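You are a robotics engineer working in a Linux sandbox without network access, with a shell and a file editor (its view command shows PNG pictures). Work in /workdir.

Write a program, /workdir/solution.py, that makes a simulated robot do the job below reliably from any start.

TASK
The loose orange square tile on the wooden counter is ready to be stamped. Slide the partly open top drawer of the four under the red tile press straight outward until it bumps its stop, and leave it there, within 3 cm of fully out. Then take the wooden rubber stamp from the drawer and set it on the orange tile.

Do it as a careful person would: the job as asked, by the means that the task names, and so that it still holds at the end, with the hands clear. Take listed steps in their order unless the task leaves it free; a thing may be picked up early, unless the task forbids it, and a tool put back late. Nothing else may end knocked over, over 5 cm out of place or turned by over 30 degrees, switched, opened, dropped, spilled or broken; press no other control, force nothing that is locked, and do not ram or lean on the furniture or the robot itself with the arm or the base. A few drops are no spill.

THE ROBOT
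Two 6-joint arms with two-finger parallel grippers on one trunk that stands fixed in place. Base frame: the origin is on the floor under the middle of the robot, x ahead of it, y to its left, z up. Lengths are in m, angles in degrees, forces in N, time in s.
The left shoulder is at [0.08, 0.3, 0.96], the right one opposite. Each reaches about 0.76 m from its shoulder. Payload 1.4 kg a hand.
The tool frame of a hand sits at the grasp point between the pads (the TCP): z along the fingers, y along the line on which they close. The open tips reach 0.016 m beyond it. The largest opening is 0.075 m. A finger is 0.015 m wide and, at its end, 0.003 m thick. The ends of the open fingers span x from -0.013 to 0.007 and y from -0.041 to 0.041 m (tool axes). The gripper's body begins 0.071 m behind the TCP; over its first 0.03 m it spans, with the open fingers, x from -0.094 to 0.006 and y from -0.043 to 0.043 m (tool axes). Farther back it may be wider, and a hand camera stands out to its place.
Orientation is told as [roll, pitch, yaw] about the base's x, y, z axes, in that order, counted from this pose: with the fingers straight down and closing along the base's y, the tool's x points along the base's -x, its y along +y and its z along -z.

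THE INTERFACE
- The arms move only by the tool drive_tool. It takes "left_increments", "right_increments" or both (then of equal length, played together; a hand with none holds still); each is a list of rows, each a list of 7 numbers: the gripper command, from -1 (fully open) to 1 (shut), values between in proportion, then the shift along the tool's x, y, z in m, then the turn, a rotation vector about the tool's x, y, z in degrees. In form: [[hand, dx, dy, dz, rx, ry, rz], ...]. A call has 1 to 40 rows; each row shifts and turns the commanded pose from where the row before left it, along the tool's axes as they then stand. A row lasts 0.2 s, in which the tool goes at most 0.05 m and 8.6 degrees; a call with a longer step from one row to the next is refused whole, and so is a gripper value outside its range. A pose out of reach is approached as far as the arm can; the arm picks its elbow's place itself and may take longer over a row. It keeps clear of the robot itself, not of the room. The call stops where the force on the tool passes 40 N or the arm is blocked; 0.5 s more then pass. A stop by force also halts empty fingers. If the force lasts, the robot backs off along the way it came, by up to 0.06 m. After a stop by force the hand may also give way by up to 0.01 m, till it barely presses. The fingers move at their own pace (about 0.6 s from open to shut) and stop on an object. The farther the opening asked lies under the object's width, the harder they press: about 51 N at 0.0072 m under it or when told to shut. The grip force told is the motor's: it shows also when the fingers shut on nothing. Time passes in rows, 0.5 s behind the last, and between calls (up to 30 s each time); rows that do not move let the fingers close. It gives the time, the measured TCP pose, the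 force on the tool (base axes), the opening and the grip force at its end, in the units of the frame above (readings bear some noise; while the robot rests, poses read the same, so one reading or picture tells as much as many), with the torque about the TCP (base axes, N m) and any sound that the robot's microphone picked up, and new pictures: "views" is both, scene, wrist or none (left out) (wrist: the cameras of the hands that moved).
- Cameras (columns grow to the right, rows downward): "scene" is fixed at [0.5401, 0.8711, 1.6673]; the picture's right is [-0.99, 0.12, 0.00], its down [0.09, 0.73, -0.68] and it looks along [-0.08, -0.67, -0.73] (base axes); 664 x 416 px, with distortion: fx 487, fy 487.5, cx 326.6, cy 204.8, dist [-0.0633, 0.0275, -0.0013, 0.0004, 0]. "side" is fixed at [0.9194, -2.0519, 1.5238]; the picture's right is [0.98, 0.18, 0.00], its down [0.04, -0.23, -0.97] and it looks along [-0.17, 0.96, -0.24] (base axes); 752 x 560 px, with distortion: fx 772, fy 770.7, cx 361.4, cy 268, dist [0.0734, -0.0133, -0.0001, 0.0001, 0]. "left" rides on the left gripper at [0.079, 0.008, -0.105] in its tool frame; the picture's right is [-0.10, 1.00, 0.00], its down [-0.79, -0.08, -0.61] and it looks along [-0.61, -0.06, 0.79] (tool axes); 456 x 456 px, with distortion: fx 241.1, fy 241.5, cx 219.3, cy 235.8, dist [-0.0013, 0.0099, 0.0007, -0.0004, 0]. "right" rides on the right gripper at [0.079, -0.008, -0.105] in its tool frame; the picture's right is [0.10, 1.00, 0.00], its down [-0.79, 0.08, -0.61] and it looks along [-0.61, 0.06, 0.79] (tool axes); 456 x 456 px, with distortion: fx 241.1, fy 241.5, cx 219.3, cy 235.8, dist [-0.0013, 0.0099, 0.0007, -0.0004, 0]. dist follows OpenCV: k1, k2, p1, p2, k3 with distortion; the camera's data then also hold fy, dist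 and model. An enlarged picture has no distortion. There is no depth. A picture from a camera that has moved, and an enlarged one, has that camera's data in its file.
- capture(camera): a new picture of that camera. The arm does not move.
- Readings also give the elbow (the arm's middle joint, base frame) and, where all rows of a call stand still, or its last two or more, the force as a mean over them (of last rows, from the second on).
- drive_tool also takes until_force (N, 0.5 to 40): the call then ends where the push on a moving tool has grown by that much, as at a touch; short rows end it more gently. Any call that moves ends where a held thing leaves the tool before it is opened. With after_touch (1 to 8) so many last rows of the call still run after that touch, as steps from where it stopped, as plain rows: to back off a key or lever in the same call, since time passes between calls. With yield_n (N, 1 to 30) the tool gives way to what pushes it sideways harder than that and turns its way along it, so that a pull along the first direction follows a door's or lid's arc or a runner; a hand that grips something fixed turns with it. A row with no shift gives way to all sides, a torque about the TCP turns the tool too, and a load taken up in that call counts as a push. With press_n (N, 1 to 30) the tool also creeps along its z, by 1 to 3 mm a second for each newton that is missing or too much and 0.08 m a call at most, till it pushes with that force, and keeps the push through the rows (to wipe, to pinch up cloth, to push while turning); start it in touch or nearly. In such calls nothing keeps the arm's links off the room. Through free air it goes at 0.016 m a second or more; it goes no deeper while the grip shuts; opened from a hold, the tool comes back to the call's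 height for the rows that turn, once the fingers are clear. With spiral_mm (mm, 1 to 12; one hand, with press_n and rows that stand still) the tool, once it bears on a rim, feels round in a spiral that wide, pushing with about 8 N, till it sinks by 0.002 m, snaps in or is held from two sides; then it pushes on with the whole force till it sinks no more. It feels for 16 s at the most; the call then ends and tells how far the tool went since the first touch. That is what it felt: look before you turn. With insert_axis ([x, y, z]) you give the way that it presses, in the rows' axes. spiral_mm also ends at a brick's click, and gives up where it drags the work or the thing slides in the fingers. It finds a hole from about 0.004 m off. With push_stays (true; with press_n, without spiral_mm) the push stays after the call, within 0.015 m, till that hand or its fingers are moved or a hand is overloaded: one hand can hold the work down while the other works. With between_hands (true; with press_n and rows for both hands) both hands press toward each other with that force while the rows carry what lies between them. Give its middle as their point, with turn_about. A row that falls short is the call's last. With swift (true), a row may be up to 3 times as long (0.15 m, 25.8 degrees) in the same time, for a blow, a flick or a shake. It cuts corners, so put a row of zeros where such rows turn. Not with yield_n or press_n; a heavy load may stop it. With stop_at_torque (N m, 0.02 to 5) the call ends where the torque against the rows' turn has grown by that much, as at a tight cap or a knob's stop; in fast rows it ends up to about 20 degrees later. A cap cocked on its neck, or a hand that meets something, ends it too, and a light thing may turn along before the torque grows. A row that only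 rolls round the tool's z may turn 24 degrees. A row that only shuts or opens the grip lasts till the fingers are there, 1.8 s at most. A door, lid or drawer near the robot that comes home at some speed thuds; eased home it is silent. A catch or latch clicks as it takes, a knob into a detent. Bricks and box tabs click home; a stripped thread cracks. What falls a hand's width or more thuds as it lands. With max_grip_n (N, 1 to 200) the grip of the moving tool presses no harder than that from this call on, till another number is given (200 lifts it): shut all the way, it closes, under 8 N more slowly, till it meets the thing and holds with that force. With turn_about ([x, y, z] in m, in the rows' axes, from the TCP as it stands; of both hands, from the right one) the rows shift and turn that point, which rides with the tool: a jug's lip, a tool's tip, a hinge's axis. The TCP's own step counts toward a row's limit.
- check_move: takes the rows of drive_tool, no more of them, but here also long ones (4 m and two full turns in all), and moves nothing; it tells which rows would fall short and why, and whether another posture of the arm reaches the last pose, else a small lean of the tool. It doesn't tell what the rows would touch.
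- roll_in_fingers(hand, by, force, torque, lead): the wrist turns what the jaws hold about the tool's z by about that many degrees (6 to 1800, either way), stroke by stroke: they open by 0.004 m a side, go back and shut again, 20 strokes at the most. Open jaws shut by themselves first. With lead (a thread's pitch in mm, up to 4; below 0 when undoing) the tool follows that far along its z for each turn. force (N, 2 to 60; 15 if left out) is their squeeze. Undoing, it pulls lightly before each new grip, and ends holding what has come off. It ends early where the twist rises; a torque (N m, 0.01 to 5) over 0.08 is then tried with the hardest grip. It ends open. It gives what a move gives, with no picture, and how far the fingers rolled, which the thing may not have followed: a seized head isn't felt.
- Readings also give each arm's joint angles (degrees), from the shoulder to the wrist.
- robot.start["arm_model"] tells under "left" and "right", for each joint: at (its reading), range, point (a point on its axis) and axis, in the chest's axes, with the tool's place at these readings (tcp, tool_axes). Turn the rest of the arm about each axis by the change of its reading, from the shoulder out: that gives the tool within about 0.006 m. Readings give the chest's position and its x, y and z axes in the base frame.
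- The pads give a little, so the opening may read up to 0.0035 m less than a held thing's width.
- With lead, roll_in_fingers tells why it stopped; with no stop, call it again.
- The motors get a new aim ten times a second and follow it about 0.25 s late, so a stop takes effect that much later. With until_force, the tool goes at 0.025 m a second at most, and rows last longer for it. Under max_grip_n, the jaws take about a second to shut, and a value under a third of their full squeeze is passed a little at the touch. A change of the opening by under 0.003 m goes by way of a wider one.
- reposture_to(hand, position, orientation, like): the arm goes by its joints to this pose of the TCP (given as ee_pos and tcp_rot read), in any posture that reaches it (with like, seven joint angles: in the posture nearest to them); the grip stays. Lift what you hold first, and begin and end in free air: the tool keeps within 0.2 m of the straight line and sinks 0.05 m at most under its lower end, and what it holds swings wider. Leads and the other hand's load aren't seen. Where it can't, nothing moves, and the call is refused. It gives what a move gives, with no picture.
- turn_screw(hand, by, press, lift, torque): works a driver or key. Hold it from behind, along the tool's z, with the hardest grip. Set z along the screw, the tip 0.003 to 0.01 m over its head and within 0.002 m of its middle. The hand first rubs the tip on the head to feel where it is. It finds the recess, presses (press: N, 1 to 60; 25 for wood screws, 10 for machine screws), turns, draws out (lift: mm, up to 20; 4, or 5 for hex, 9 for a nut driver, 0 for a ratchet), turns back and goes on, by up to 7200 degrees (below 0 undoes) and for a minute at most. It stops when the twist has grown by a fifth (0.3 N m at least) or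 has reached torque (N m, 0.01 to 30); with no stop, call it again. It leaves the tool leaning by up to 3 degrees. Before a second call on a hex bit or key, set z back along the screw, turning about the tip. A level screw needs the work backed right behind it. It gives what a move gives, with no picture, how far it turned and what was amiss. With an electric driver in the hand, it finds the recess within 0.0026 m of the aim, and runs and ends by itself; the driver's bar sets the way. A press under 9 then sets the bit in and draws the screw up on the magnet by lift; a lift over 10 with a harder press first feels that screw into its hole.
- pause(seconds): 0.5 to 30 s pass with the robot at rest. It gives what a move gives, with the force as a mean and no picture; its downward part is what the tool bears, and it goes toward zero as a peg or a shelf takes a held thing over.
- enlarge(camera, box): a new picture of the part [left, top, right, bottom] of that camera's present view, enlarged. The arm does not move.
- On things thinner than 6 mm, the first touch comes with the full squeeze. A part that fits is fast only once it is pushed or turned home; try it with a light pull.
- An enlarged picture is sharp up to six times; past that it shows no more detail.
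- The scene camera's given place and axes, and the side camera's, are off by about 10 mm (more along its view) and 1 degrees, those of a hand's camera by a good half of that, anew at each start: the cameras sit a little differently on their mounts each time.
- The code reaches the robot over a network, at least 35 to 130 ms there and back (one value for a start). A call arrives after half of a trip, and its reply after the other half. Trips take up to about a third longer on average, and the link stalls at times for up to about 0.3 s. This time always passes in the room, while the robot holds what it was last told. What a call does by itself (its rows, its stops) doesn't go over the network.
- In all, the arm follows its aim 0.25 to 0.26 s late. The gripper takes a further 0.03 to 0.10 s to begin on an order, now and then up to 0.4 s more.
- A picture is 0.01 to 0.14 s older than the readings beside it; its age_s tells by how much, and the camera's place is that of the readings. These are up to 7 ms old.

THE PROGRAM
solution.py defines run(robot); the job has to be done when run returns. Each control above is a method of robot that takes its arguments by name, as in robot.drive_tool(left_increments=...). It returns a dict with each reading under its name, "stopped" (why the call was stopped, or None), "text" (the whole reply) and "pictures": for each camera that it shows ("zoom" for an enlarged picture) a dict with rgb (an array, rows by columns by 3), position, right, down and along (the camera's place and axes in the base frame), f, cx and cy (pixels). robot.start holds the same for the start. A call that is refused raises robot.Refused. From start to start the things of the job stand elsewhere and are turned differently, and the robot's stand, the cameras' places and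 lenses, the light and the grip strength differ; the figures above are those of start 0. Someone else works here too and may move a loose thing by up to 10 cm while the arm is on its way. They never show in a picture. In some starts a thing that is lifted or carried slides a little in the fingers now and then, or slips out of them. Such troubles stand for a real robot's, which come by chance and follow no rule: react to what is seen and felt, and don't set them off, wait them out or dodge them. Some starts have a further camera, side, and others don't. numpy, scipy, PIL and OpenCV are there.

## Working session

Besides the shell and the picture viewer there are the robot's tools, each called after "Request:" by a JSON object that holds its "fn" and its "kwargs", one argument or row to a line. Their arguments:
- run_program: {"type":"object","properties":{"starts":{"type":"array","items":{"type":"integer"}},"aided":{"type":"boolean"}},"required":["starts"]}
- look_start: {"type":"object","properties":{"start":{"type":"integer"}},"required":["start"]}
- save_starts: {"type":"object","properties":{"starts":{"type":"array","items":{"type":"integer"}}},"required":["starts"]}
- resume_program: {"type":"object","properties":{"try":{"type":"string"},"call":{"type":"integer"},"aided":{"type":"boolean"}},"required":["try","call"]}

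Start 0 reads:
time_s: 0.0
left_ee_pos: [0.3984, 0.3026, 0.8841]
left_tcp_rot: [0.4, -0.4, 0.0]
left_force: [0.1, 0.0, 0.3]
left_ft_torque: [-0.02, 0.01, -0.02]
left_width: 0.075
left_grasp_force: 0.0
left_joint angles: [-0.3, 26.7, 0.0, 93.4, 59.5, 90.4, -0.3]
left_elbow: [0.2003, 0.3006, 1.1955]
right_ee_pos: [0.3978, -0.2978, 0.8844]
right_tcp_rot: [0.3, -0.1, 0.6]
right_force: [0.3, -0.2, 0.4]
right_ft_torque: [0.04, 0.02, 0.01]
right_width: 0.0751
right_grasp_force: 0.0
right_joint angles: [0.3, 26.8, 0.0, 93.3, 59.8, 89.7, -0.3]
right_elbow: [0.1976, -0.2979, 1.1947]
chest position: [-0.0001, 0.0, 0.9599]
chest axes: [[1.0, 0.0, 0.0], [0.0, 1.0, 0.0], [0.0, 0.0, 1.0]]
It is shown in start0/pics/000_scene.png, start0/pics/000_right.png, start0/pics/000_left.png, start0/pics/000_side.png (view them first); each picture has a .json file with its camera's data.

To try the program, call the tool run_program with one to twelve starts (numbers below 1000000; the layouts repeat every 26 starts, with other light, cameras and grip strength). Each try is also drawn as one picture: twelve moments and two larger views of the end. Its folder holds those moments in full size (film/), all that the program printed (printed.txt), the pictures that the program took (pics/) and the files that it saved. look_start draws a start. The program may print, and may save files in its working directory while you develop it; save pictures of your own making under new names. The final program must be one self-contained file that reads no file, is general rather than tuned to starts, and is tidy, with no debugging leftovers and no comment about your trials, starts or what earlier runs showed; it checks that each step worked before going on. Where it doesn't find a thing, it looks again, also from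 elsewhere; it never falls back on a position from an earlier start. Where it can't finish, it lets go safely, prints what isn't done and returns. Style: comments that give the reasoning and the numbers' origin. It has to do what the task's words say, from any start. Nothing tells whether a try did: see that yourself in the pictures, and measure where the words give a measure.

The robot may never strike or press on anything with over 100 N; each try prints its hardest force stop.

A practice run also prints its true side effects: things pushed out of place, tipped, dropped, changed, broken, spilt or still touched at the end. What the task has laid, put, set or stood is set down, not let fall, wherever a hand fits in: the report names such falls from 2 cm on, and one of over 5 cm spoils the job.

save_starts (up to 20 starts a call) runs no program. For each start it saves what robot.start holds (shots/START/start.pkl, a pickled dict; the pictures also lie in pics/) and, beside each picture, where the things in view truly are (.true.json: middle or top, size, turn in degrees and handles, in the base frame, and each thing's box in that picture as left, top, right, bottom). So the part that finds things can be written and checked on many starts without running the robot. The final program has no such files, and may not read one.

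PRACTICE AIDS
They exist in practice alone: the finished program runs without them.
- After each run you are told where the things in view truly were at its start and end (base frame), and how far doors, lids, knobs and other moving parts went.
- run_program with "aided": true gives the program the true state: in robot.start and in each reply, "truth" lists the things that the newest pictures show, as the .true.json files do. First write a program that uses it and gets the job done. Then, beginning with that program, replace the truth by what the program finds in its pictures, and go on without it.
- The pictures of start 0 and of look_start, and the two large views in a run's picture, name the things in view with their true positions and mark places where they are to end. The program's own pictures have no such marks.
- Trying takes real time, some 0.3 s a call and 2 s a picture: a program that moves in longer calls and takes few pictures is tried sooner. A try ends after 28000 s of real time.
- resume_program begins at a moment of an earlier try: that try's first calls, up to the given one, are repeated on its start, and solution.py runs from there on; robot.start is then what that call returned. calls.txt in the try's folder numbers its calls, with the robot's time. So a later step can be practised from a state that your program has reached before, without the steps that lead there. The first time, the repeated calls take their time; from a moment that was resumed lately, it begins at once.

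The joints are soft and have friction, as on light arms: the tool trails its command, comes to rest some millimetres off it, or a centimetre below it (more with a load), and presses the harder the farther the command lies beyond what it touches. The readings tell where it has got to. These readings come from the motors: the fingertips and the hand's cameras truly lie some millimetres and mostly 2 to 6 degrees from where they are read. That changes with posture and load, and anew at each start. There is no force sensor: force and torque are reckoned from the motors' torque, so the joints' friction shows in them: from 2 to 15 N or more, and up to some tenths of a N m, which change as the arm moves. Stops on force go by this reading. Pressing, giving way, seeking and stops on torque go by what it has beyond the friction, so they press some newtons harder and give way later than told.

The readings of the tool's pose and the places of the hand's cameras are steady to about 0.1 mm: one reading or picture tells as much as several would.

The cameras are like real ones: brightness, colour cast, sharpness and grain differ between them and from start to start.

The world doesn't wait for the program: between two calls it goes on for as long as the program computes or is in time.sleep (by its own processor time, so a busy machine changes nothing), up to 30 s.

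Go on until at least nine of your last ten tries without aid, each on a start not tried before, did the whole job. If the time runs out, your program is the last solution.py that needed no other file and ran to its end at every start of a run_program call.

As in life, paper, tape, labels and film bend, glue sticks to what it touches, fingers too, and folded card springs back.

```bash
cd /workdir; ls -laR . | head -50; cat start0/pics/*.json; python3 -c "import cv2, scipy, numpy; print(cv2.__version__, scipy.__version__, numpy.__version__)"; nproc; free -g
```

```text
.:
total 16
drwxr-xr-x  4 agent agent 4096 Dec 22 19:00 .
drwxr-xr-x 22 root  root  4096 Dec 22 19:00 ..
drwxr-xr-x  2 agent agent 4096 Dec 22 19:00 pics
drwxr-xr-x  3 agent agent 4096 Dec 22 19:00 start0

./pics:
total 8
drwxr-xr-x 2 agent agent 4096 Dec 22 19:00 .
drwxr-xr-x 4 agent agent 4096 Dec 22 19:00 ..

./start0:
total 12
drwxr-xr-x 3 agent agent 4096 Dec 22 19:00 .
drwxr-xr-x 4 agent agent 4096 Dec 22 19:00 ..
drwxr-xr-x 2 agent agent 4096 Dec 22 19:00 pics

./start0/pics:
total 1496
drwxr-xr-x 2 agent agent   4096 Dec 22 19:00 .
drwxr-xr-x 3 agent agent   4096 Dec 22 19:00 ..
-rw-r--r-- 1 agent agent    275 Jan  1  1970 000_left.json
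-rw-r--r-- 1 agent agent 291250 Jan  1  1970 000_left.png
-rw-r--r-- 1 agent agent    276 Jan  1  1970 000_right.json
-rw-r--r-- 1 agent agent 274373 Jan  1  1970 000_right.png
-rw-r--r-- 1 agent agent    274 Jan  1  1970 000_scene.json
-rw-r--r-- 1 agent agent 426569 Jan  1  1970 000_scene.png
-rw-r--r-- 1 agent agent    277 Jan  1  1970 000_side.json
-rw-r--r-- 1 agent agent 507596 Jan  1  1970 000_side.png
{"position": [0.3189, 0.31, 0.9891], "right": [0.0959, 0.9954, 0.007], "down": [0.7828, -0.0798, 0.6172], "along": [0.6149, -0.0537, -0.7868], "f": 241.1, "cx": 219.3, "cy": 235.8, "fy": 241.5, "dist": [-0.0013, 0.0099, 0.0007, -0.0004, 0], "model": "radial", "age_s": 0.035}{"position": [0.3188, -0.3067, 0.989], "right": [-0.1085, 0.9941, 0.0047], "down": [0.7846, 0.0826, 0.6144], "along": [0.6104, 0.0704, -0.789], "f": 241.1, "cx": 219.3, "cy": 235.8, "fy": 241.5, "dist": [-0.0013, 0.0099, 0.0007, -0.0004, 0], "model": "radial", "age_s": 0.039}{"position": [0.5401, 0.8711, 1.6673], "right": [-0.9925, 0.1226, 0.0], "down": [0.09, 0.729, -0.6786], "along": [-0.0832, -0.6735, -0.7345], "f": 487.0, "cx": 326.6, "cy": 204.8, "fy": 487.5, "dist": [-0.0633, 0.0275, -0.0013, 0.0004, 0], "model": "radial", "age_s": 0.032}{"position": [0.9194, -2.0519, 1.5238], "right": [0.9837, 0.1796, 0.0], "down": [0.0426, -0.2335, -0.9714], "along": [-0.1745, 0.9556, -0.2374], "f": 772.0, "cx": 361.4, "cy": 268.0, "fy": 770.7, "dist": [0.0734, -0.0133, -0.0001, 0.0001, 0], "model": "radial", "age_s": 0.033}4.12.0 1.16.1 2.3.5
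2
               total        used        free      shared  buff/cache   available
Mem:               3           0           3           0           0           3
Swap:              0           0           0
```

View /workdir/start0/pics/000_scene.png

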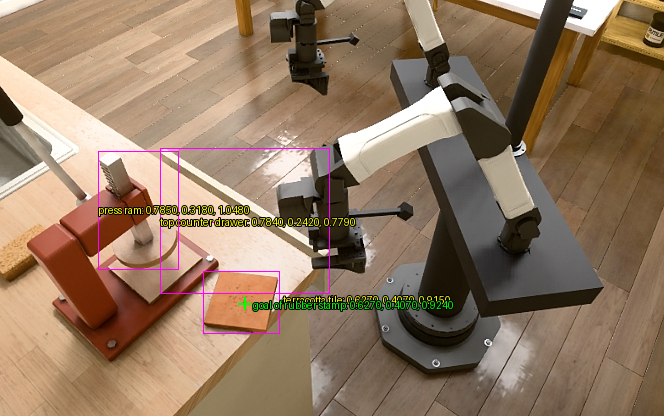

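View /workdir/start0/pics/000_right.png

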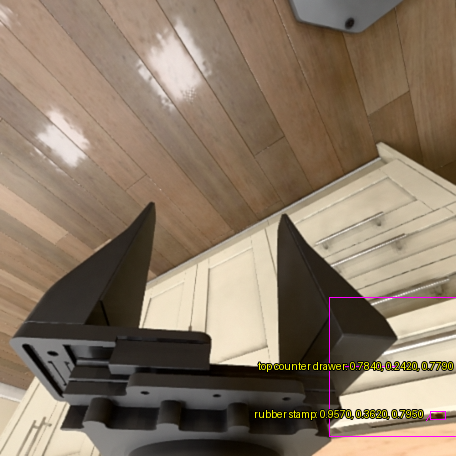

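View /workdir/start0/pics/000_left.png

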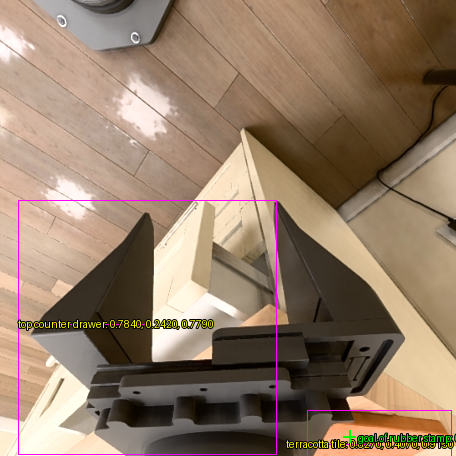

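View /workdir/start0/pics/000_side.png

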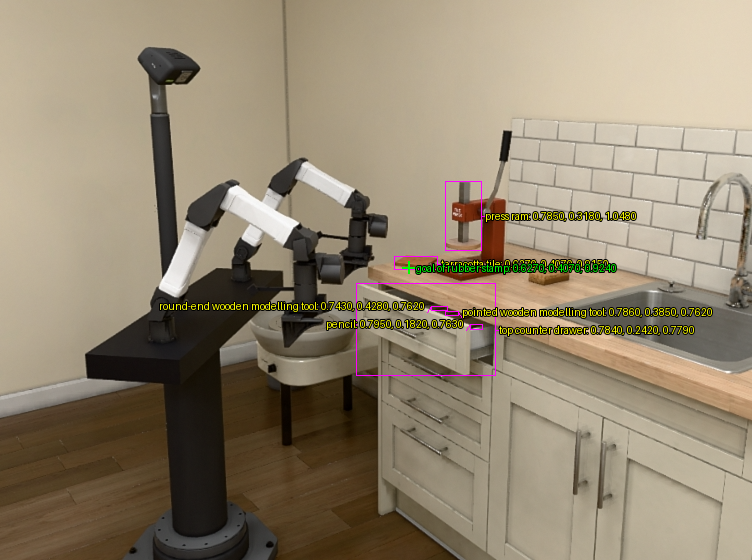

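Request:
{"fn": "save_starts", "kwargs": {
  "starts": [0,1,2,3,4,5,6,7,8,9,10,11,12]
}}

```text
shots/0: start.pkl, pics/000_scene.true.json, pics/000_right.true.json, pics/000_left.true.json, pics/000_side.true.json
shots/1: start.pkl, pics/000_scene.true.json, pics/000_right.true.json, pics/000_left.true.json, pics/000_side.true.json
shots/2: start.pkl, pics/000_scene.true.json, pics/000_right.true.json, pics/000_left.true.json, pics/000_side.true.json
shots/3: start.pkl, pics/000_scene.true.json, pics/000_right.true.json, pics/000_left.true.json, pics/000_side.true.json
shots/4: start.pkl, pics/000_scene.true.json, pics/000_right.true.json, pics/000_left.true.json, pics/000_side.true.json
shots/5: start.pkl, pics/000_scene.true.json, pics/000_right.true.json, pics/000_left.true.json, pics/000_side.true.json
shots/6: start.pkl, pics/000_scene.true.json, pics/000_right.true.json, pics/000_left.true.json, pics/000_side.true.json
shots/7: start.pkl, pics/000_scene.true.json, pics/000_right.true.json, pics/000_left.true.json, pics/000_side.true.json
shots/8: start.pkl, pics/000_scene.true.json, pics/000_right.true.json, pics/000_left.true.json, pics/000_side.true.json
shots/9: start.pkl, pics/000_scene.true.json, pics/000_right.true.json, pics/000_left.true.json
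shots/10: start.pkl, pics/000_scene.true.json, pics/000_right.true.json, pics/000_left.true.json, pics/000_side.true.json
shots/11: start.pkl, pics/000_scene.true.json, pics/000_right.true.json, pics/000_left.true.json, pics/000_side.true.json
shots/12: start.pkl, pics/000_scene.true.json, pics/000_right.true.json, pics/000_left.true.json, pics/000_side.true.json
```

```bash
cd /workdir; ls shots/0 shots/0/pics; cat shots/0/pics/*.true.json; python3 -c "
import pickle
d=pickle.load(open('shots/0/start.pkl','rb'))
for k,v in d.items():
    if k=='pictures':
        for c,p in v.items(): print(c,{a:(b if a!='rgb' else b.shape) for a,b in p.items()})
    else: print(k,v)
"
```

```text
shots/0:
pics
start.pkl

shots/0/pics:
000_left.json
000_left.png
000_left.true.json
000_right.json
000_right.png
000_right.true.json
000_scene.json
000_scene.png
000_scene.true.json
000_side.json
000_side.png
000_side.true.json
{"time_s": 0.0, "things": [{"name": "top counter drawer", "centre": [0.784, 0.242, 0.779], "handles": [[0.61, 0.069, 0.796]], "moves": "slides", "axis": [-0.71, -0.71, 0.0], "now": 0.1, "shut_open": [0.0, 0.475], "box": [18, 200, 276, 454]}, {"name": "rubber stamp", "centre": [0.957, 0.362, 0.795], "size": [0.05, 0.028, 0.071], "yaw": 34.0, "tilt": 0, "foot_top_z": [0.759, 0.83]}, {"name": "terracotta tile", "centre": [0.627, 0.407, 0.915], "size": [0.11, 0.11, 0.011], "yaw": -14.0, "tilt": 0, "foot_top_z": [0.91, 0.921], "box": [307, 410, 451, 476]}, {"name": "round-end wooden modelling tool", "centre": [0.743, 0.428, 0.762], "size": [0.16, 0.013, 0.006], "yaw": 45.0, "tilt": 0, "foot_top_z": [0.759, 0.766]}, {"name": "pointed wooden modelling tool", "centre": [0.786, 0.385, 0.762], "size": [0.16, 0.011, 0.006], "yaw": 47.0, "tilt": 0, "foot_top_z": [0.759, 0.766]},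 {"name": "press ram", "centre": [0.785, 0.318, 1.048], "moves": "slides", "axis": [0.0, 0.0, -1.0], "now": -0.0, "shut_open": [0.0, 0.05]}, {"name": "pencil", "centre": [0.795, 0.182, 0.763], "size": [0.172, 0.008, 0.008], "yaw": 48.0, "tilt": 0, "foot_top_z": [0.759, 0.767]}]}{"time_s": 0.0, "things": [{"name": "top counter drawer", "centre": [0.784, 0.242, 0.779], "handles": [[0.61, 0.069, 0.796]], "moves": "slides", "axis": [-0.71, -0.71, 0.0], "now": 0.1, "shut_open": [0.0, 0.475], "box": [329, 297, 463, 436]}, {"name": "rubber stamp", "centre": [0.957, 0.362, 0.795], "size": [0.05, 0.028, 0.071], "yaw": 34.0, "tilt": 0, "foot_top_z": [0.759, 0.83], "box": [430, 411, 445, 419]}, {"name": "terracotta tile", "centre": [0.627, 0.407, 0.915], "size": [0.11, 0.11, 0.011], "yaw": -14.0, "tilt": 0, "foot_top_z": [0.91, 0.921]}, {"name": "round-end wooden modelling tool", "centre": [0.743, 0.428, 0.762], "size": [0.16, 0.013, 0.006], "yaw": 45.0, "tilt": 0, "foot_top_z": [0.759, 0.766]}, {"name": "pointed wooden modelling tool", "centre": [0.786, 0.385, 0.762], "size": [0.16, 0.011, 0.006], "yaw": 47.0, "tilt": 0, "foot_top_z": [0.759, 0.766]}, {"name": "press ram", "centre": [0.785, 0.318, 1.048], "moves": "slides", "axis": [0.0, 0.0, -1.0], "now": -0.0, "shut_open": [0.0, 0.05]}, {"name": "pencil", "centre": [0.795, 0.182, 0.763], "size": [0.172, 0.008, 0.008], "yaw": 48.0, "tilt": 0, "foot_top_z": [0.759, 0.767]}]}{"time_s": 0.0, "things": [{"name": "top counter drawer", "centre": [0.784, 0.242, 0.779], "handles": [[0.61, 0.069, 0.796]], "moves": "slides", "axis": [-0.71, -0.71, 0.0], "now": 0.1, "shut_open": [0.0, 0.475], "box": [160, 148, 329, 293]}, {"name": "rubber stamp", "centre": [0.957, 0.362, 0.795], "size": [0.05, 0.028, 0.071], "yaw": 34.0, "tilt": 0, "foot_top_z":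 [0.759, 0.83]}, {"name": "terracotta tile", "centre": [0.627, 0.407, 0.915], "size": [0.11, 0.11, 0.011], "yaw": -14.0, "tilt": 0, "foot_top_z": [0.91, 0.921], "box": [203, 271, 279, 333]}, {"name": "round-end wooden modelling tool", "centre": [0.743, 0.428, 0.762], "size": [0.16, 0.013, 0.006], "yaw": 45.0, "tilt": 0, "foot_top_z": [0.759, 0.766]}, {"name": "pointed wooden modelling tool", "centre": [0.786, 0.385, 0.762], "size": [0.16, 0.011, 0.006], "yaw": 47.0, "tilt": 0, "foot_top_z": [0.759, 0.766]}, {"name": "press ram", "centre": [0.785, 0.318, 1.048], "moves": "slides", "axis": [0.0, 0.0, -1.0], "now": -0.0, "shut_open": [0.0, 0.05], "box": [98, 151, 178, 269]}, {"name": "pencil", "centre": [0.795, 0.182, 0.763], "size": [0.172, 0.008, 0.008], "yaw": 48.0, "tilt": 0, "foot_top_z": [0.759, 0.767]}]}{"time_s": 0.0, "things": [{"name": "top counter drawer", "centre": [0.784, 0.242, 0.779], "handles": [[0.61, 0.069, 0.796]], "moves": "slides", "axis": [-0.71, -0.71, 0.0], "now": 0.1, "shut_open": [0.0, 0.475], "box": [356, 283, 495, 375]}, {"name": "rubber stamp", "centre": [0.957, 0.362, 0.795], "size": [0.05, 0.028, 0.071], "yaw": 34.0, "tilt": 0, "foot_top_z": [0.759, 0.83]}, {"name": "terracotta tile", "centre": [0.627, 0.407, 0.915], "size": [0.11, 0.11, 0.011], "yaw": -14.0, "tilt": 0, "foot_top_z": [0.91, 0.921], "box": [394, 256, 437, 269]}, {"name": "round-end wooden modelling tool", "centre": [0.743, 0.428, 0.762], "size": [0.16, 0.013, 0.006], "yaw": 45.0, "tilt": 0, "foot_top_z": [0.759, 0.766], "box": [431, 306, 447, 310]}, {"name": "pointed wooden modelling tool", "centre": [0.786, 0.385, 0.762], "size": [0.16, 0.011, 0.006], "yaw": 47.0, "tilt": 0, "foot_top_z": [0.759, 0.766], "box": [445, 311, 458, 315]}, {"name": "press ram", "centre": [0.785, 0.318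, 1.048], "moves": "slides", "axis": [0.0, 0.0, -1.0], "now": -0.0, "shut_open": [0.0, 0.05], "box": [445, 181, 481, 250]}, {"name": "pencil", "centre": [0.795, 0.182, 0.763], "size": [0.172, 0.008, 0.008], "yaw": 48.0, "tilt": 0, "foot_top_z": [0.759, 0.767], "box": [470, 324, 482, 329]}]}stopped None
text time_s: 0.0
left_ee_pos: [0.3984, 0.3026, 0.8841]
left_tcp_rot: [0.4, -0.4, 0.0]
left_force: [0.1, 0.0, 0.3]
left_ft_torque: [-0.02, 0.01, -0.02]
left_width: 0.075
left_grasp_force: 0.0
left_joint angles: [-0.3, 26.7, 0.0, 93.4, 59.5, 90.4, -0.3]
left_elbow: [0.2003, 0.3006, 1.1955]
right_ee_pos: [0.3978, -0.2978, 0.8844]
right_tcp_rot: [0.3, -0.1, 0.6]
right_force: [0.3, -0.2, 0.4]
right_ft_torque: [0.04, 0.02, 0.01]
right_width: 0.0751
right_grasp_force: 0.0
right_joint angles: [0.3, 26.8, 0.0, 93.3, 59.8, 89.7, -0.3]
right_elbow: [0.1976, -0.2979, 1.1947]
chest position: [-0.0001, 0.0, 0.9599]
chest axes: [[1.0, 0.0, 0.0], [0.0, 1.0, 0.0], [0.0, 0.0, 1.0]]
time_s 0.0
left_ee_pos [0.3984, 0.3026, 0.8841]
left_tcp_rot [0.4, -0.4, 0.0]
left_force [0.1, 0.0, 0.3]
left_ft_torque [-0.02, 0.01, -0.02]
left_width 0.075
left_grasp_force 0.0
left_joint angles [-0.3, 26.7, 0.0, 93.4, 59.5, 90.4, -0.3]
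left_elbow [0.2003, 0.3006, 1.1955]
right_ee_pos [0.3978, -0.2978, 0.8844]
right_tcp_rot [0.3, -0.1, 0.6]
right_force [0.3, -0.2, 0.4]
right_ft_torque [0.04, 0.02, 0.01]
right_width 0.0751
right_grasp_force 0.0
right_joint angles [0.3, 26.8, 0.0, 93.3, 59.8, 89.7, -0.3]
right_elbow [0.1976, -0.2979, 1.1947]
chest position [-0.0001, 0.0, 0.9599]
chest axes [[1.0, 0.0, 0.0], [0.0, 1.0, 0.0], [0.0, 0.0, 1.0]]
scene {'position': array([0.5401, 0.8711, 1.6673]), 'right': array([-0.9925,  0.1226,  0.    ]), 'down': array([ 0.09  ,  0.729 , -0.6786]), 'along': array([-0.0832, -0.6735, -0.7345]), 'f': 487.0, 'cx': 326.6, 'cy': 204.8, 'fy': 487.5, 'dist': array([-0.0633,  0.0275, -0.0013,  0.0004,  0.    ]), 'model': 'radial', 'age_s': 0.032, 'rgb': (416, 664, 3)}
right {'position': array([ 0.3188, -0.3067,  0.989 ]), 'right': array([-0.1085,  0.9941,  0.0047]), 'down': array([0.7846, 0.0826, 0.6144]), 'along': array([ 0.6104,  0.0704, -0.789 ]), 'f': 241.1, 'cx': 219.3, 'cy': 235.8, 'fy': 241.5, 'dist': array([-0.0013,  0.0099,  0.0007, -0.0004,  0.    ]), 'model': 'radial', 'age_s': 0.039, 'rgb': (456, 456, 3)}
left {'position': array([0.3189, 0.31  , 0.9891]), 'right': array([0.0959, 0.9954, 0.007 ]), 'down': array([ 0.7828, -0.0798,  0.6172]), 'along': array([ 0.6149, -0.0537, -0.7868]), 'f': 241.1, 'cx': 219.3, 'cy': 235.8, 'fy': 241.5, 'dist': array([-0.0013,  0.0099,  0.0007, -0.0004,  0.    ]), 'model': 'radial', 'age_s': 0.035, 'rgb': (456, 456, 3)}
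side {'position': array([ 0.9194, -2.0519,  1.5238]), 'right': array([0.9837, 0.1796, 0.    ]), 'down': array([ 0.0426, -0.2335, -0.9714]), 'along': array([-0.1745,  0.9556, -0.2374]), 'f': 772.0, 'cx': 361.4, 'cy': 268.0, 'fy': 770.7, 'dist': array([ 0.0734, -0.0133, -0.0001,  0.0001,  0.    ]), 'model': 'radial', 'age_s': 0.033, 'rgb': (560, 752, 3)}
arm_model {'left': {'at': [-0.25, 26.69, 0.0, 93.43, 59.45, 90.35, -0.26], 'range': [[-148.0, 173.0], [-88.0, 118.0], [0.0, 0.0], [2.0, 175.0], [-88.0, 88.0], [2.0, 178.0], [-118.0, 118.0]], 'point': [[0.06, 0.3, -0.0409], [0.08, 0.3001, 0.0], [0.08, 0.3001, 0.0], [0.1986, 0.3006, 0.2359], [0.4406, 0.3017, 0.1648], [0.4806, 0.3019, 0.0911], [0.4414, 0.3019, 0.0555]], 'axis': [[0.0, 0.0, -1.0], [-0.0044, 1.0, 0.0], [0.0, 0.0, 0.0], [-0.0044, 1.0, 0.0], [-0.0044, 1.0, 0.0], [1.0, 0.0044, 0.0074], [-0.0073, -0.0062, 1.0]], 'slides': [False, False, False, False, False, False, False], 'tcp': [0.3984, 0.3027, -0.0758], 'tool_axes': [[-1.0, 0.0001, -0.0073], [0.0001, 1.0, 0.0062], [0.0073, 0.0062, -1.0]]}, 'right': {'at': [0.28, 26.83, 0.0, 93.26, 59.76, 89.73, -0.27], 'range': [[-148.0, 173.0], [-88.0, 118.0], [0.0, 0.0], [2.0, 175.0], [-88.0, 88.0], [2.0, 178.0], [-118.0, 118.0]], 'point': [[0.06, -0.3, -0.0409], [0.08, -0.2999, 0.0], [0.08, -0.2999, 0.0], [0.1992, -0.2993, 0.2356], [0.4412, -0.2981, 0.1646], [0.4809, -0.2979, 0.0907], [0.4415, -0.298, 0.0553]], 'axis': [[0.0, 0.0, 1.0], [-0.0049, 1.0, 0.0], [0.0, 0.0, 0.0], [-0.0049, 1.0, 0.0], [-0.0049, 1.0, 0.0], [-1.0, -0.0049, -0.0025], [0.0025, 0.0048, -1.0]], 'slides': [False, False, False, False, False, False, False], 'tcp': [0.3978, -0.2978, -0.0758], 'tool_axes': [[-1.0, -0.0097, -0.0025], [-0.0097, 0.9999, 0.0048], [0.0025, 0.0048, -1.0]]}}
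```

Request:
{"fn": "save_starts", "kwargs": {
  "starts": [13,14,15,16,17,18,19,20,21,22,23,24,25]
}}

```text
shots/13: start.pkl, pics/000_scene.true.json, pics/000_right.true.json, pics/000_left.true.json, pics/000_side.true.json
shots/14: start.pkl, pics/000_scene.true.json, pics/000_right.true.json, pics/000_left.true.json, pics/000_side.true.json
shots/15: start.pkl, pics/000_scene.true.json, pics/000_right.true.json, pics/000_left.true.json, pics/000_side.true.json
shots/16: start.pkl, pics/000_scene.true.json, pics/000_right.true.json, pics/000_left.true.json, pics/000_side.true.json
shots/17: start.pkl, pics/000_scene.true.json, pics/000_right.true.json, pics/000_left.true.json, pics/000_side.true.json
shots/18: start.pkl, pics/000_scene.true.json, pics/000_right.true.json, pics/000_left.true.json, pics/000_side.true.json
shots/19: start.pkl, pics/000_scene.true.json, pics/000_right.true.json, pics/000_left.true.json, pics/000_side.true.json
shots/20: start.pkl, pics/000_scene.true.json, pics/000_right.true.json, pics/000_left.true.json, pics/000_side.true.json
shots/21: start.pkl, pics/000_scene.true.json, pics/000_right.true.json, pics/000_left.true.json, pics/000_side.true.json
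shots/22: start.pkl, pics/000_scene.true.json, pics/000_right.true.json, pics/000_left.true.json, pics/000_side.true.json
shots/23: start.pkl, pics/000_scene.true.json, pics/000_right.true.json, pics/000_left.true.json, pics/000_side.true.json
shots/24: start.pkl, pics/000_scene.true.json, pics/000_right.true.json, pics/000_left.true.json, pics/000_side.true.json
shots/25: start.pkl, pics/000_scene.true.json, pics/000_right.true.json, pics/000_left.true.json, pics/000_side.true.json
```

```bash
cd /workdir; mkdir -p dev; cat > dev/tab.py <<'E'
import json,pickle,numpy as np,sys
for s in range(26):
    t=json.load(open(f'shots/{s}/pics/000_scene.true.json'))['things']
    d=pickle.load(open(f'shots/{s}/start.pkl','rb'))
    T={x['name']:x for x in t}
    dr=T['top counter drawer']; ax=np.array(dr['axis']); h=np.array(dr['handles'][0])
    a=ax[:2]/np.linalg.norm(ax[:2]); l=np.array([a[1],-a[0]])
    h0=h[:2]-a*dr['now']
    def rel(n):
        c=np.array(T[n]['centre']); return np.round([(c[:2]-h[:2])@a,(c[:2]-h[:2])@l,c[2]],3)
    def rel0(n):
        c=np.array(T[n]['centre']); return np.round([(c[:2]-h0)@a,(c[:2]-h0)@l,c[2]],3)
    ang=np.degrees(np.arctan2(-a[1],-a[0]))
    print(s,'h',h,'ang %.0f'%ang,'now',dr['now'],dr['shut_open'],'stamp',rel('rubber stamp'),T['rubber stamp']['size'],'%.0f'%(T['rubber stamp']['yaw']-ang),'tile',T['terracotta tile']['centre'],rel0('terracotta tile'),T['terracotta tile']['size'],'%.0f'%(T['terracotta tile']['yaw']-ang),'ram',rel0('press ram'), 'scene',d['pictures']['scene']['position'],d['chest position'], len(t))
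E
python3 dev/tab.py
python3 - <<'E'
import cv2,numpy as np,pickle
ims=[]
for s in range(26):
    d=pickle.load(open(f'/workdir/shots/{s}/start.pkl','rb'))
    im=d['pictures']['scene']['rgb'][:,:,::-1].copy()
    print(s,im.shape,d['pictures']['scene']['f'],d['pictures']['left']['rgb'].shape,d['pictures']['left']['f'], d['left_ee_pos'],d['right_ee_pos'])
    im=cv2.resize(im,(664,416)); cv2.putText(im,str(s),(5,25),0,1,(0,0,255),2); ims.append(im)
ims+= [ims[0]*0]
for k in range(3):
    cv2.imwrite(f'/workdir/dev/m{k}.png',np.vstack([np.hstack(ims[9*k+3*r:9*k+3*r+3]) for r in range(3)]))
E
```

```text
0 h [0.61  0.069 0.796] ang 45 now 0.1 [0.0, 0.475] stamp [-0.453 -0.038  0.795] [0.05, 0.028, 0.071] -11 tile [0.627, 0.407, 0.915] [-0.151  0.227  0.915] [0.11, 0.11, 0.011] -59 ram [-0.2    0.052  1.048] scene [0.5401 0.8711 1.6673] [-0.0001, 0.0, 0.9599] 7
0 (416, 664, 3) 487.0 (456, 456, 3) 241.1 [0.3984, 0.3026, 0.8841] [0.3978, -0.2978, 0.8844]
1 (416, 664, 3) 526.4 (456, 456, 3) 241.1 [0.3936, 0.3026, 0.8914] [0.3981, -0.3026, 0.8846]
2 (416, 664, 3) 526.4 (456, 456, 3) 241.1 [0.3963, 0.3028, 0.8877] [0.3989, -0.2998, 0.884]
3 (416, 664, 3) 526.4 (456, 456, 3) 241.1 [0.3937, 0.2999, 0.8913] [0.3942, -0.2979, 0.8846]
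4 (416, 664, 3) 526.4 (456, 456, 3) 241.1 [0.4, 0.2985, 0.8856] [0.3976, -0.3009, 0.8844]
5 (416, 664, 3) 526.4 (456, 456, 3) 241.1 [0.3937, 0.301, 0.8886] [0.394, -0.3005, 0.8846]
6 (416, 664, 3) 526.4 (456, 456, 3) 241.1 [0.3941, 0.3002, 0.8903] [0.3974, -0.2974, 0.884]
7 (416, 664, 3) 526.4 (456, 456, 3) 241.1 [0.398, 0.3004, 0.887] [0.3942, -0.3004, 0.8853]
8 (416, 664, 3) 526.4 (456, 456, 3) 241.1 [0.3996, 0.3013, 0.8849] [0.3978, -0.2975, 0.8842]
9 (416, 664, 3) 526.4 (456, 456, 3) 241.1 [0.3959, 0.3037, 0.8859] [0.3981, -0.3007, 0.8851]
10 (416, 664, 3) 526.4 (456, 456, 3) 241.1 [0.398, 0.3004, 0.8854] [0.3938, -0.3028, 0.8841]
11 (416, 664, 3) 491.1 (456, 456, 3) 241.1 [0.3975, 0.2986, 0.8856] [0.3969, -0.3005, 0.8844]
12 (416, 664, 3) 526.4 (456, 456, 3) 241.1 [0.3958, 0.2979, 0.8884] [0.3968, -0.3001, 0.8841]
13 (416, 664, 3) 526.4 (456, 456, 3) 241.1 [0.398, 0.302, 0.8851] [0.3972, -0.3023, 0.8843]
14 (416, 664, 3) 526.4 (456, 456, 3) 241.1 [0.3983, 0.3008, 0.8851] [0.397, -0.3028, 0.884]
15 (416, 664, 3) 526.4 (456, 456, 3) 241.1 [0.3972, 0.3018, 0.8854] [0.3971, -0.2999, 0.8845]
16 (416, 664, 3) 526.4 (456, 456, 3) 241.1 [0.3987, 0.3028, 0.8854] [0.3983, -0.2973, 0.8843]
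17 (416, 664, 3) 526.4 (456, 456, 3) 241.1 [0.397, 0.2973, 0.8852] [0.397, -0.2999, 0.8847]
18 (416, 664, 3) 526.4 (456, 456, 3) 241.1 [0.3978, 0.3007, 0.8852] [0.3972, -0.3009, 0.8847]
19 (416, 664, 3) 405.9 (456, 456, 3) 241.1 [0.3979, 0.3022, 0.8851] [0.3981, -0.3032, 0.8845]
20 (416, 664, 3) 526.4 (456, 456, 3) 241.1 [0.399, 0.2991, 0.8856] [0.3984, -0.3002, 0.8844]
21 (416, 664, 3) 526.4 (456, 456, 3) 241.1 [0.3993, 0.2992, 0.885] [0.3994, -0.2976, 0.8844]
22 (416, 664, 3) 526.4 (456, 456, 3) 241.1 [0.3974, 0.3008, 0.8857] [0.3982, -0.3, 0.8845]
23 (416, 664, 3) 526.4 (456, 456, 3) 241.1 [0.3973, 0.2996, 0.8848] [0.3963, -0.3018, 0.8842]
24 (416, 664, 3) 491.3 (456, 456, 3) 241.1 [0.3973, 0.2999, 0.8855] [0.3977, -0.2997, 0.8844]
25 (416, 664, 3) 526.4 (456, 456, 3) 241.1 [0.3977, 0.3, 0.885] [0.3988, -0.3027, 0.8848]Traceback (most recent call last):
  File "/workdir/dev/tab.py", line 14, in <module>
    print(s,'h',h,'ang %.0f'%ang,'now',dr['now'],dr['shut_open'],'stamp',rel('rubber stamp'),T['rubber stamp']['size'],'%.0f'%(T['rubber stamp']['yaw']-ang),'tile',T['terracotta tile']['centre'],rel0('terracotta tile'),T['terracotta tile']['size'],'%.0f'%(T['terracotta tile']['yaw']-ang),'ram',rel0('press ram'), 'scene',d['pictures']['scene']['position'],d['chest position'], len(t))
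                                                                         ~~~^^^^^^^^^^^^^^^^
  File "/workdir/dev/tab.py", line 10, in rel
    c=np.array(T[n]['centre']); return np.round([(c[:2]-h[:2])@a,(c[:2]-h[:2])@l,c[2]],3)
               ~^^^
KeyError: 'rubber stamp'
```

```bash
cd /workdir; cat > dev/tab.py <<'E'
import json,pickle,numpy as np,sys,glob
for s in range(26):
    T={}
    for f in glob.glob(f'shots/{s}/pics/*.true.json'):
        for x in json.load(open(f))['things']: T[x['name']]=x
    d=pickle.load(open(f'shots/{s}/start.pkl','rb'))
    dr=T['top counter drawer']; ax=np.array(dr['axis']); h=np.array(dr['handles'][0])
    a=ax[:2]/np.linalg.norm(ax[:2]); l=np.array([a[1],-a[0]])
    h0=h[:2]-a*dr['now']
    def rel(n):
        if n not in T: return None
        c=np.array(T[n]['centre']); return np.round([(c[:2]-h[:2])@a,(c[:2]-h[:2])@l,c[2]],3)
    def rel0(n):
        c=np.array(T[n]['centre']); return np.round([(c[:2]-h0)@a,(c[:2]-h0)@l,c[2]],3)
    ang=np.degrees(np.arctan2(-a[1],-a[0]))
    st=T.get('rubber stamp',{'size':None,'yaw':np.nan})
    print(s,'h',h,'ang %.0f'%ang,'now',dr['now'],dr['shut_open'][1],'hout',np.round(h0+a*dr['shut_open'][1],3),'stamp',rel('rubber stamp'),st['size'],'%.0f'%(st['yaw']-ang),'tile',T['terracotta tile']['centre'],rel0('terracotta tile'),T['terracotta tile']['size'],'%.0f'%(T['terracotta tile']['yaw']-ang),'ram',rel0('press ram'), 'scene',d['pictures']['scene']['position'], len(T))
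E
python3 dev/tab.py
```

```text
0 h [0.61  0.069 0.796] ang 45 now 0.1 0.475 hout [ 0.345 -0.196] stamp [-0.453 -0.038  0.795] [0.05, 0.028, 0.071] -11 tile [0.627, 0.407, 0.915] [-0.151  0.227  0.915] [0.11, 0.11, 0.011] -59 ram [-0.2    0.052  1.048] scene [0.5401 0.8711 1.6673] 7
1 h [0.61  0.069 0.796] ang 45 now 0.1 0.475 hout [ 0.345 -0.196] stamp None None nan tile [0.598, 0.381, 0.915] [-0.112  0.229  0.915] [0.11, 0.11, 0.011] -97 ram [-0.2    0.052  1.048] scene [-0.1026  0.6898  1.5447] 7
2 h [ 0.61  -0.002  0.796] ang 45 now 0.1 0.475 hout [ 0.345 -0.267] stamp [-0.484  0.023  0.795] [0.05, 0.028, 0.071] -76 tile [0.616, 0.206, 0.915] [-0.051  0.143  0.915] [0.11, 0.11, 0.011] 93 ram [-0.2    0.052  1.048] scene [ 0.0721 -0.8251  1.9314] 4Traceback (most recent call last):
  File "/workdir/dev/tab.py", line 17, in <module>
    print(s,'h',h,'ang %.0f'%ang,'now',dr['now'],dr['shut_open'][1],'hout',np.round(h0+a*dr['shut_open'][1],3),'stamp',rel('rubber stamp'),st['size'],'%.0f'%(st['yaw']-ang),'tile',T['terracotta tile']['centre'],rel0('terracotta tile'),T['terracotta tile']['size'],'%.0f'%(T['terracotta tile']['yaw']-ang),'ram',rel0('press ram'), 'scene',d['pictures']['scene']['position'], len(T))
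                                                                                                                                                                                                                                                                                                                       ~~~~^^^^^^^^^^^^^
  File "/workdir/dev/tab.py", line 14, in rel0
    c=np.array(T[n]['centre']); return np.round([(c[:2]-h0)@a,(c[:2]-h0)@l,c[2]],3)
               ~^^^
KeyError: 'press ram'
```

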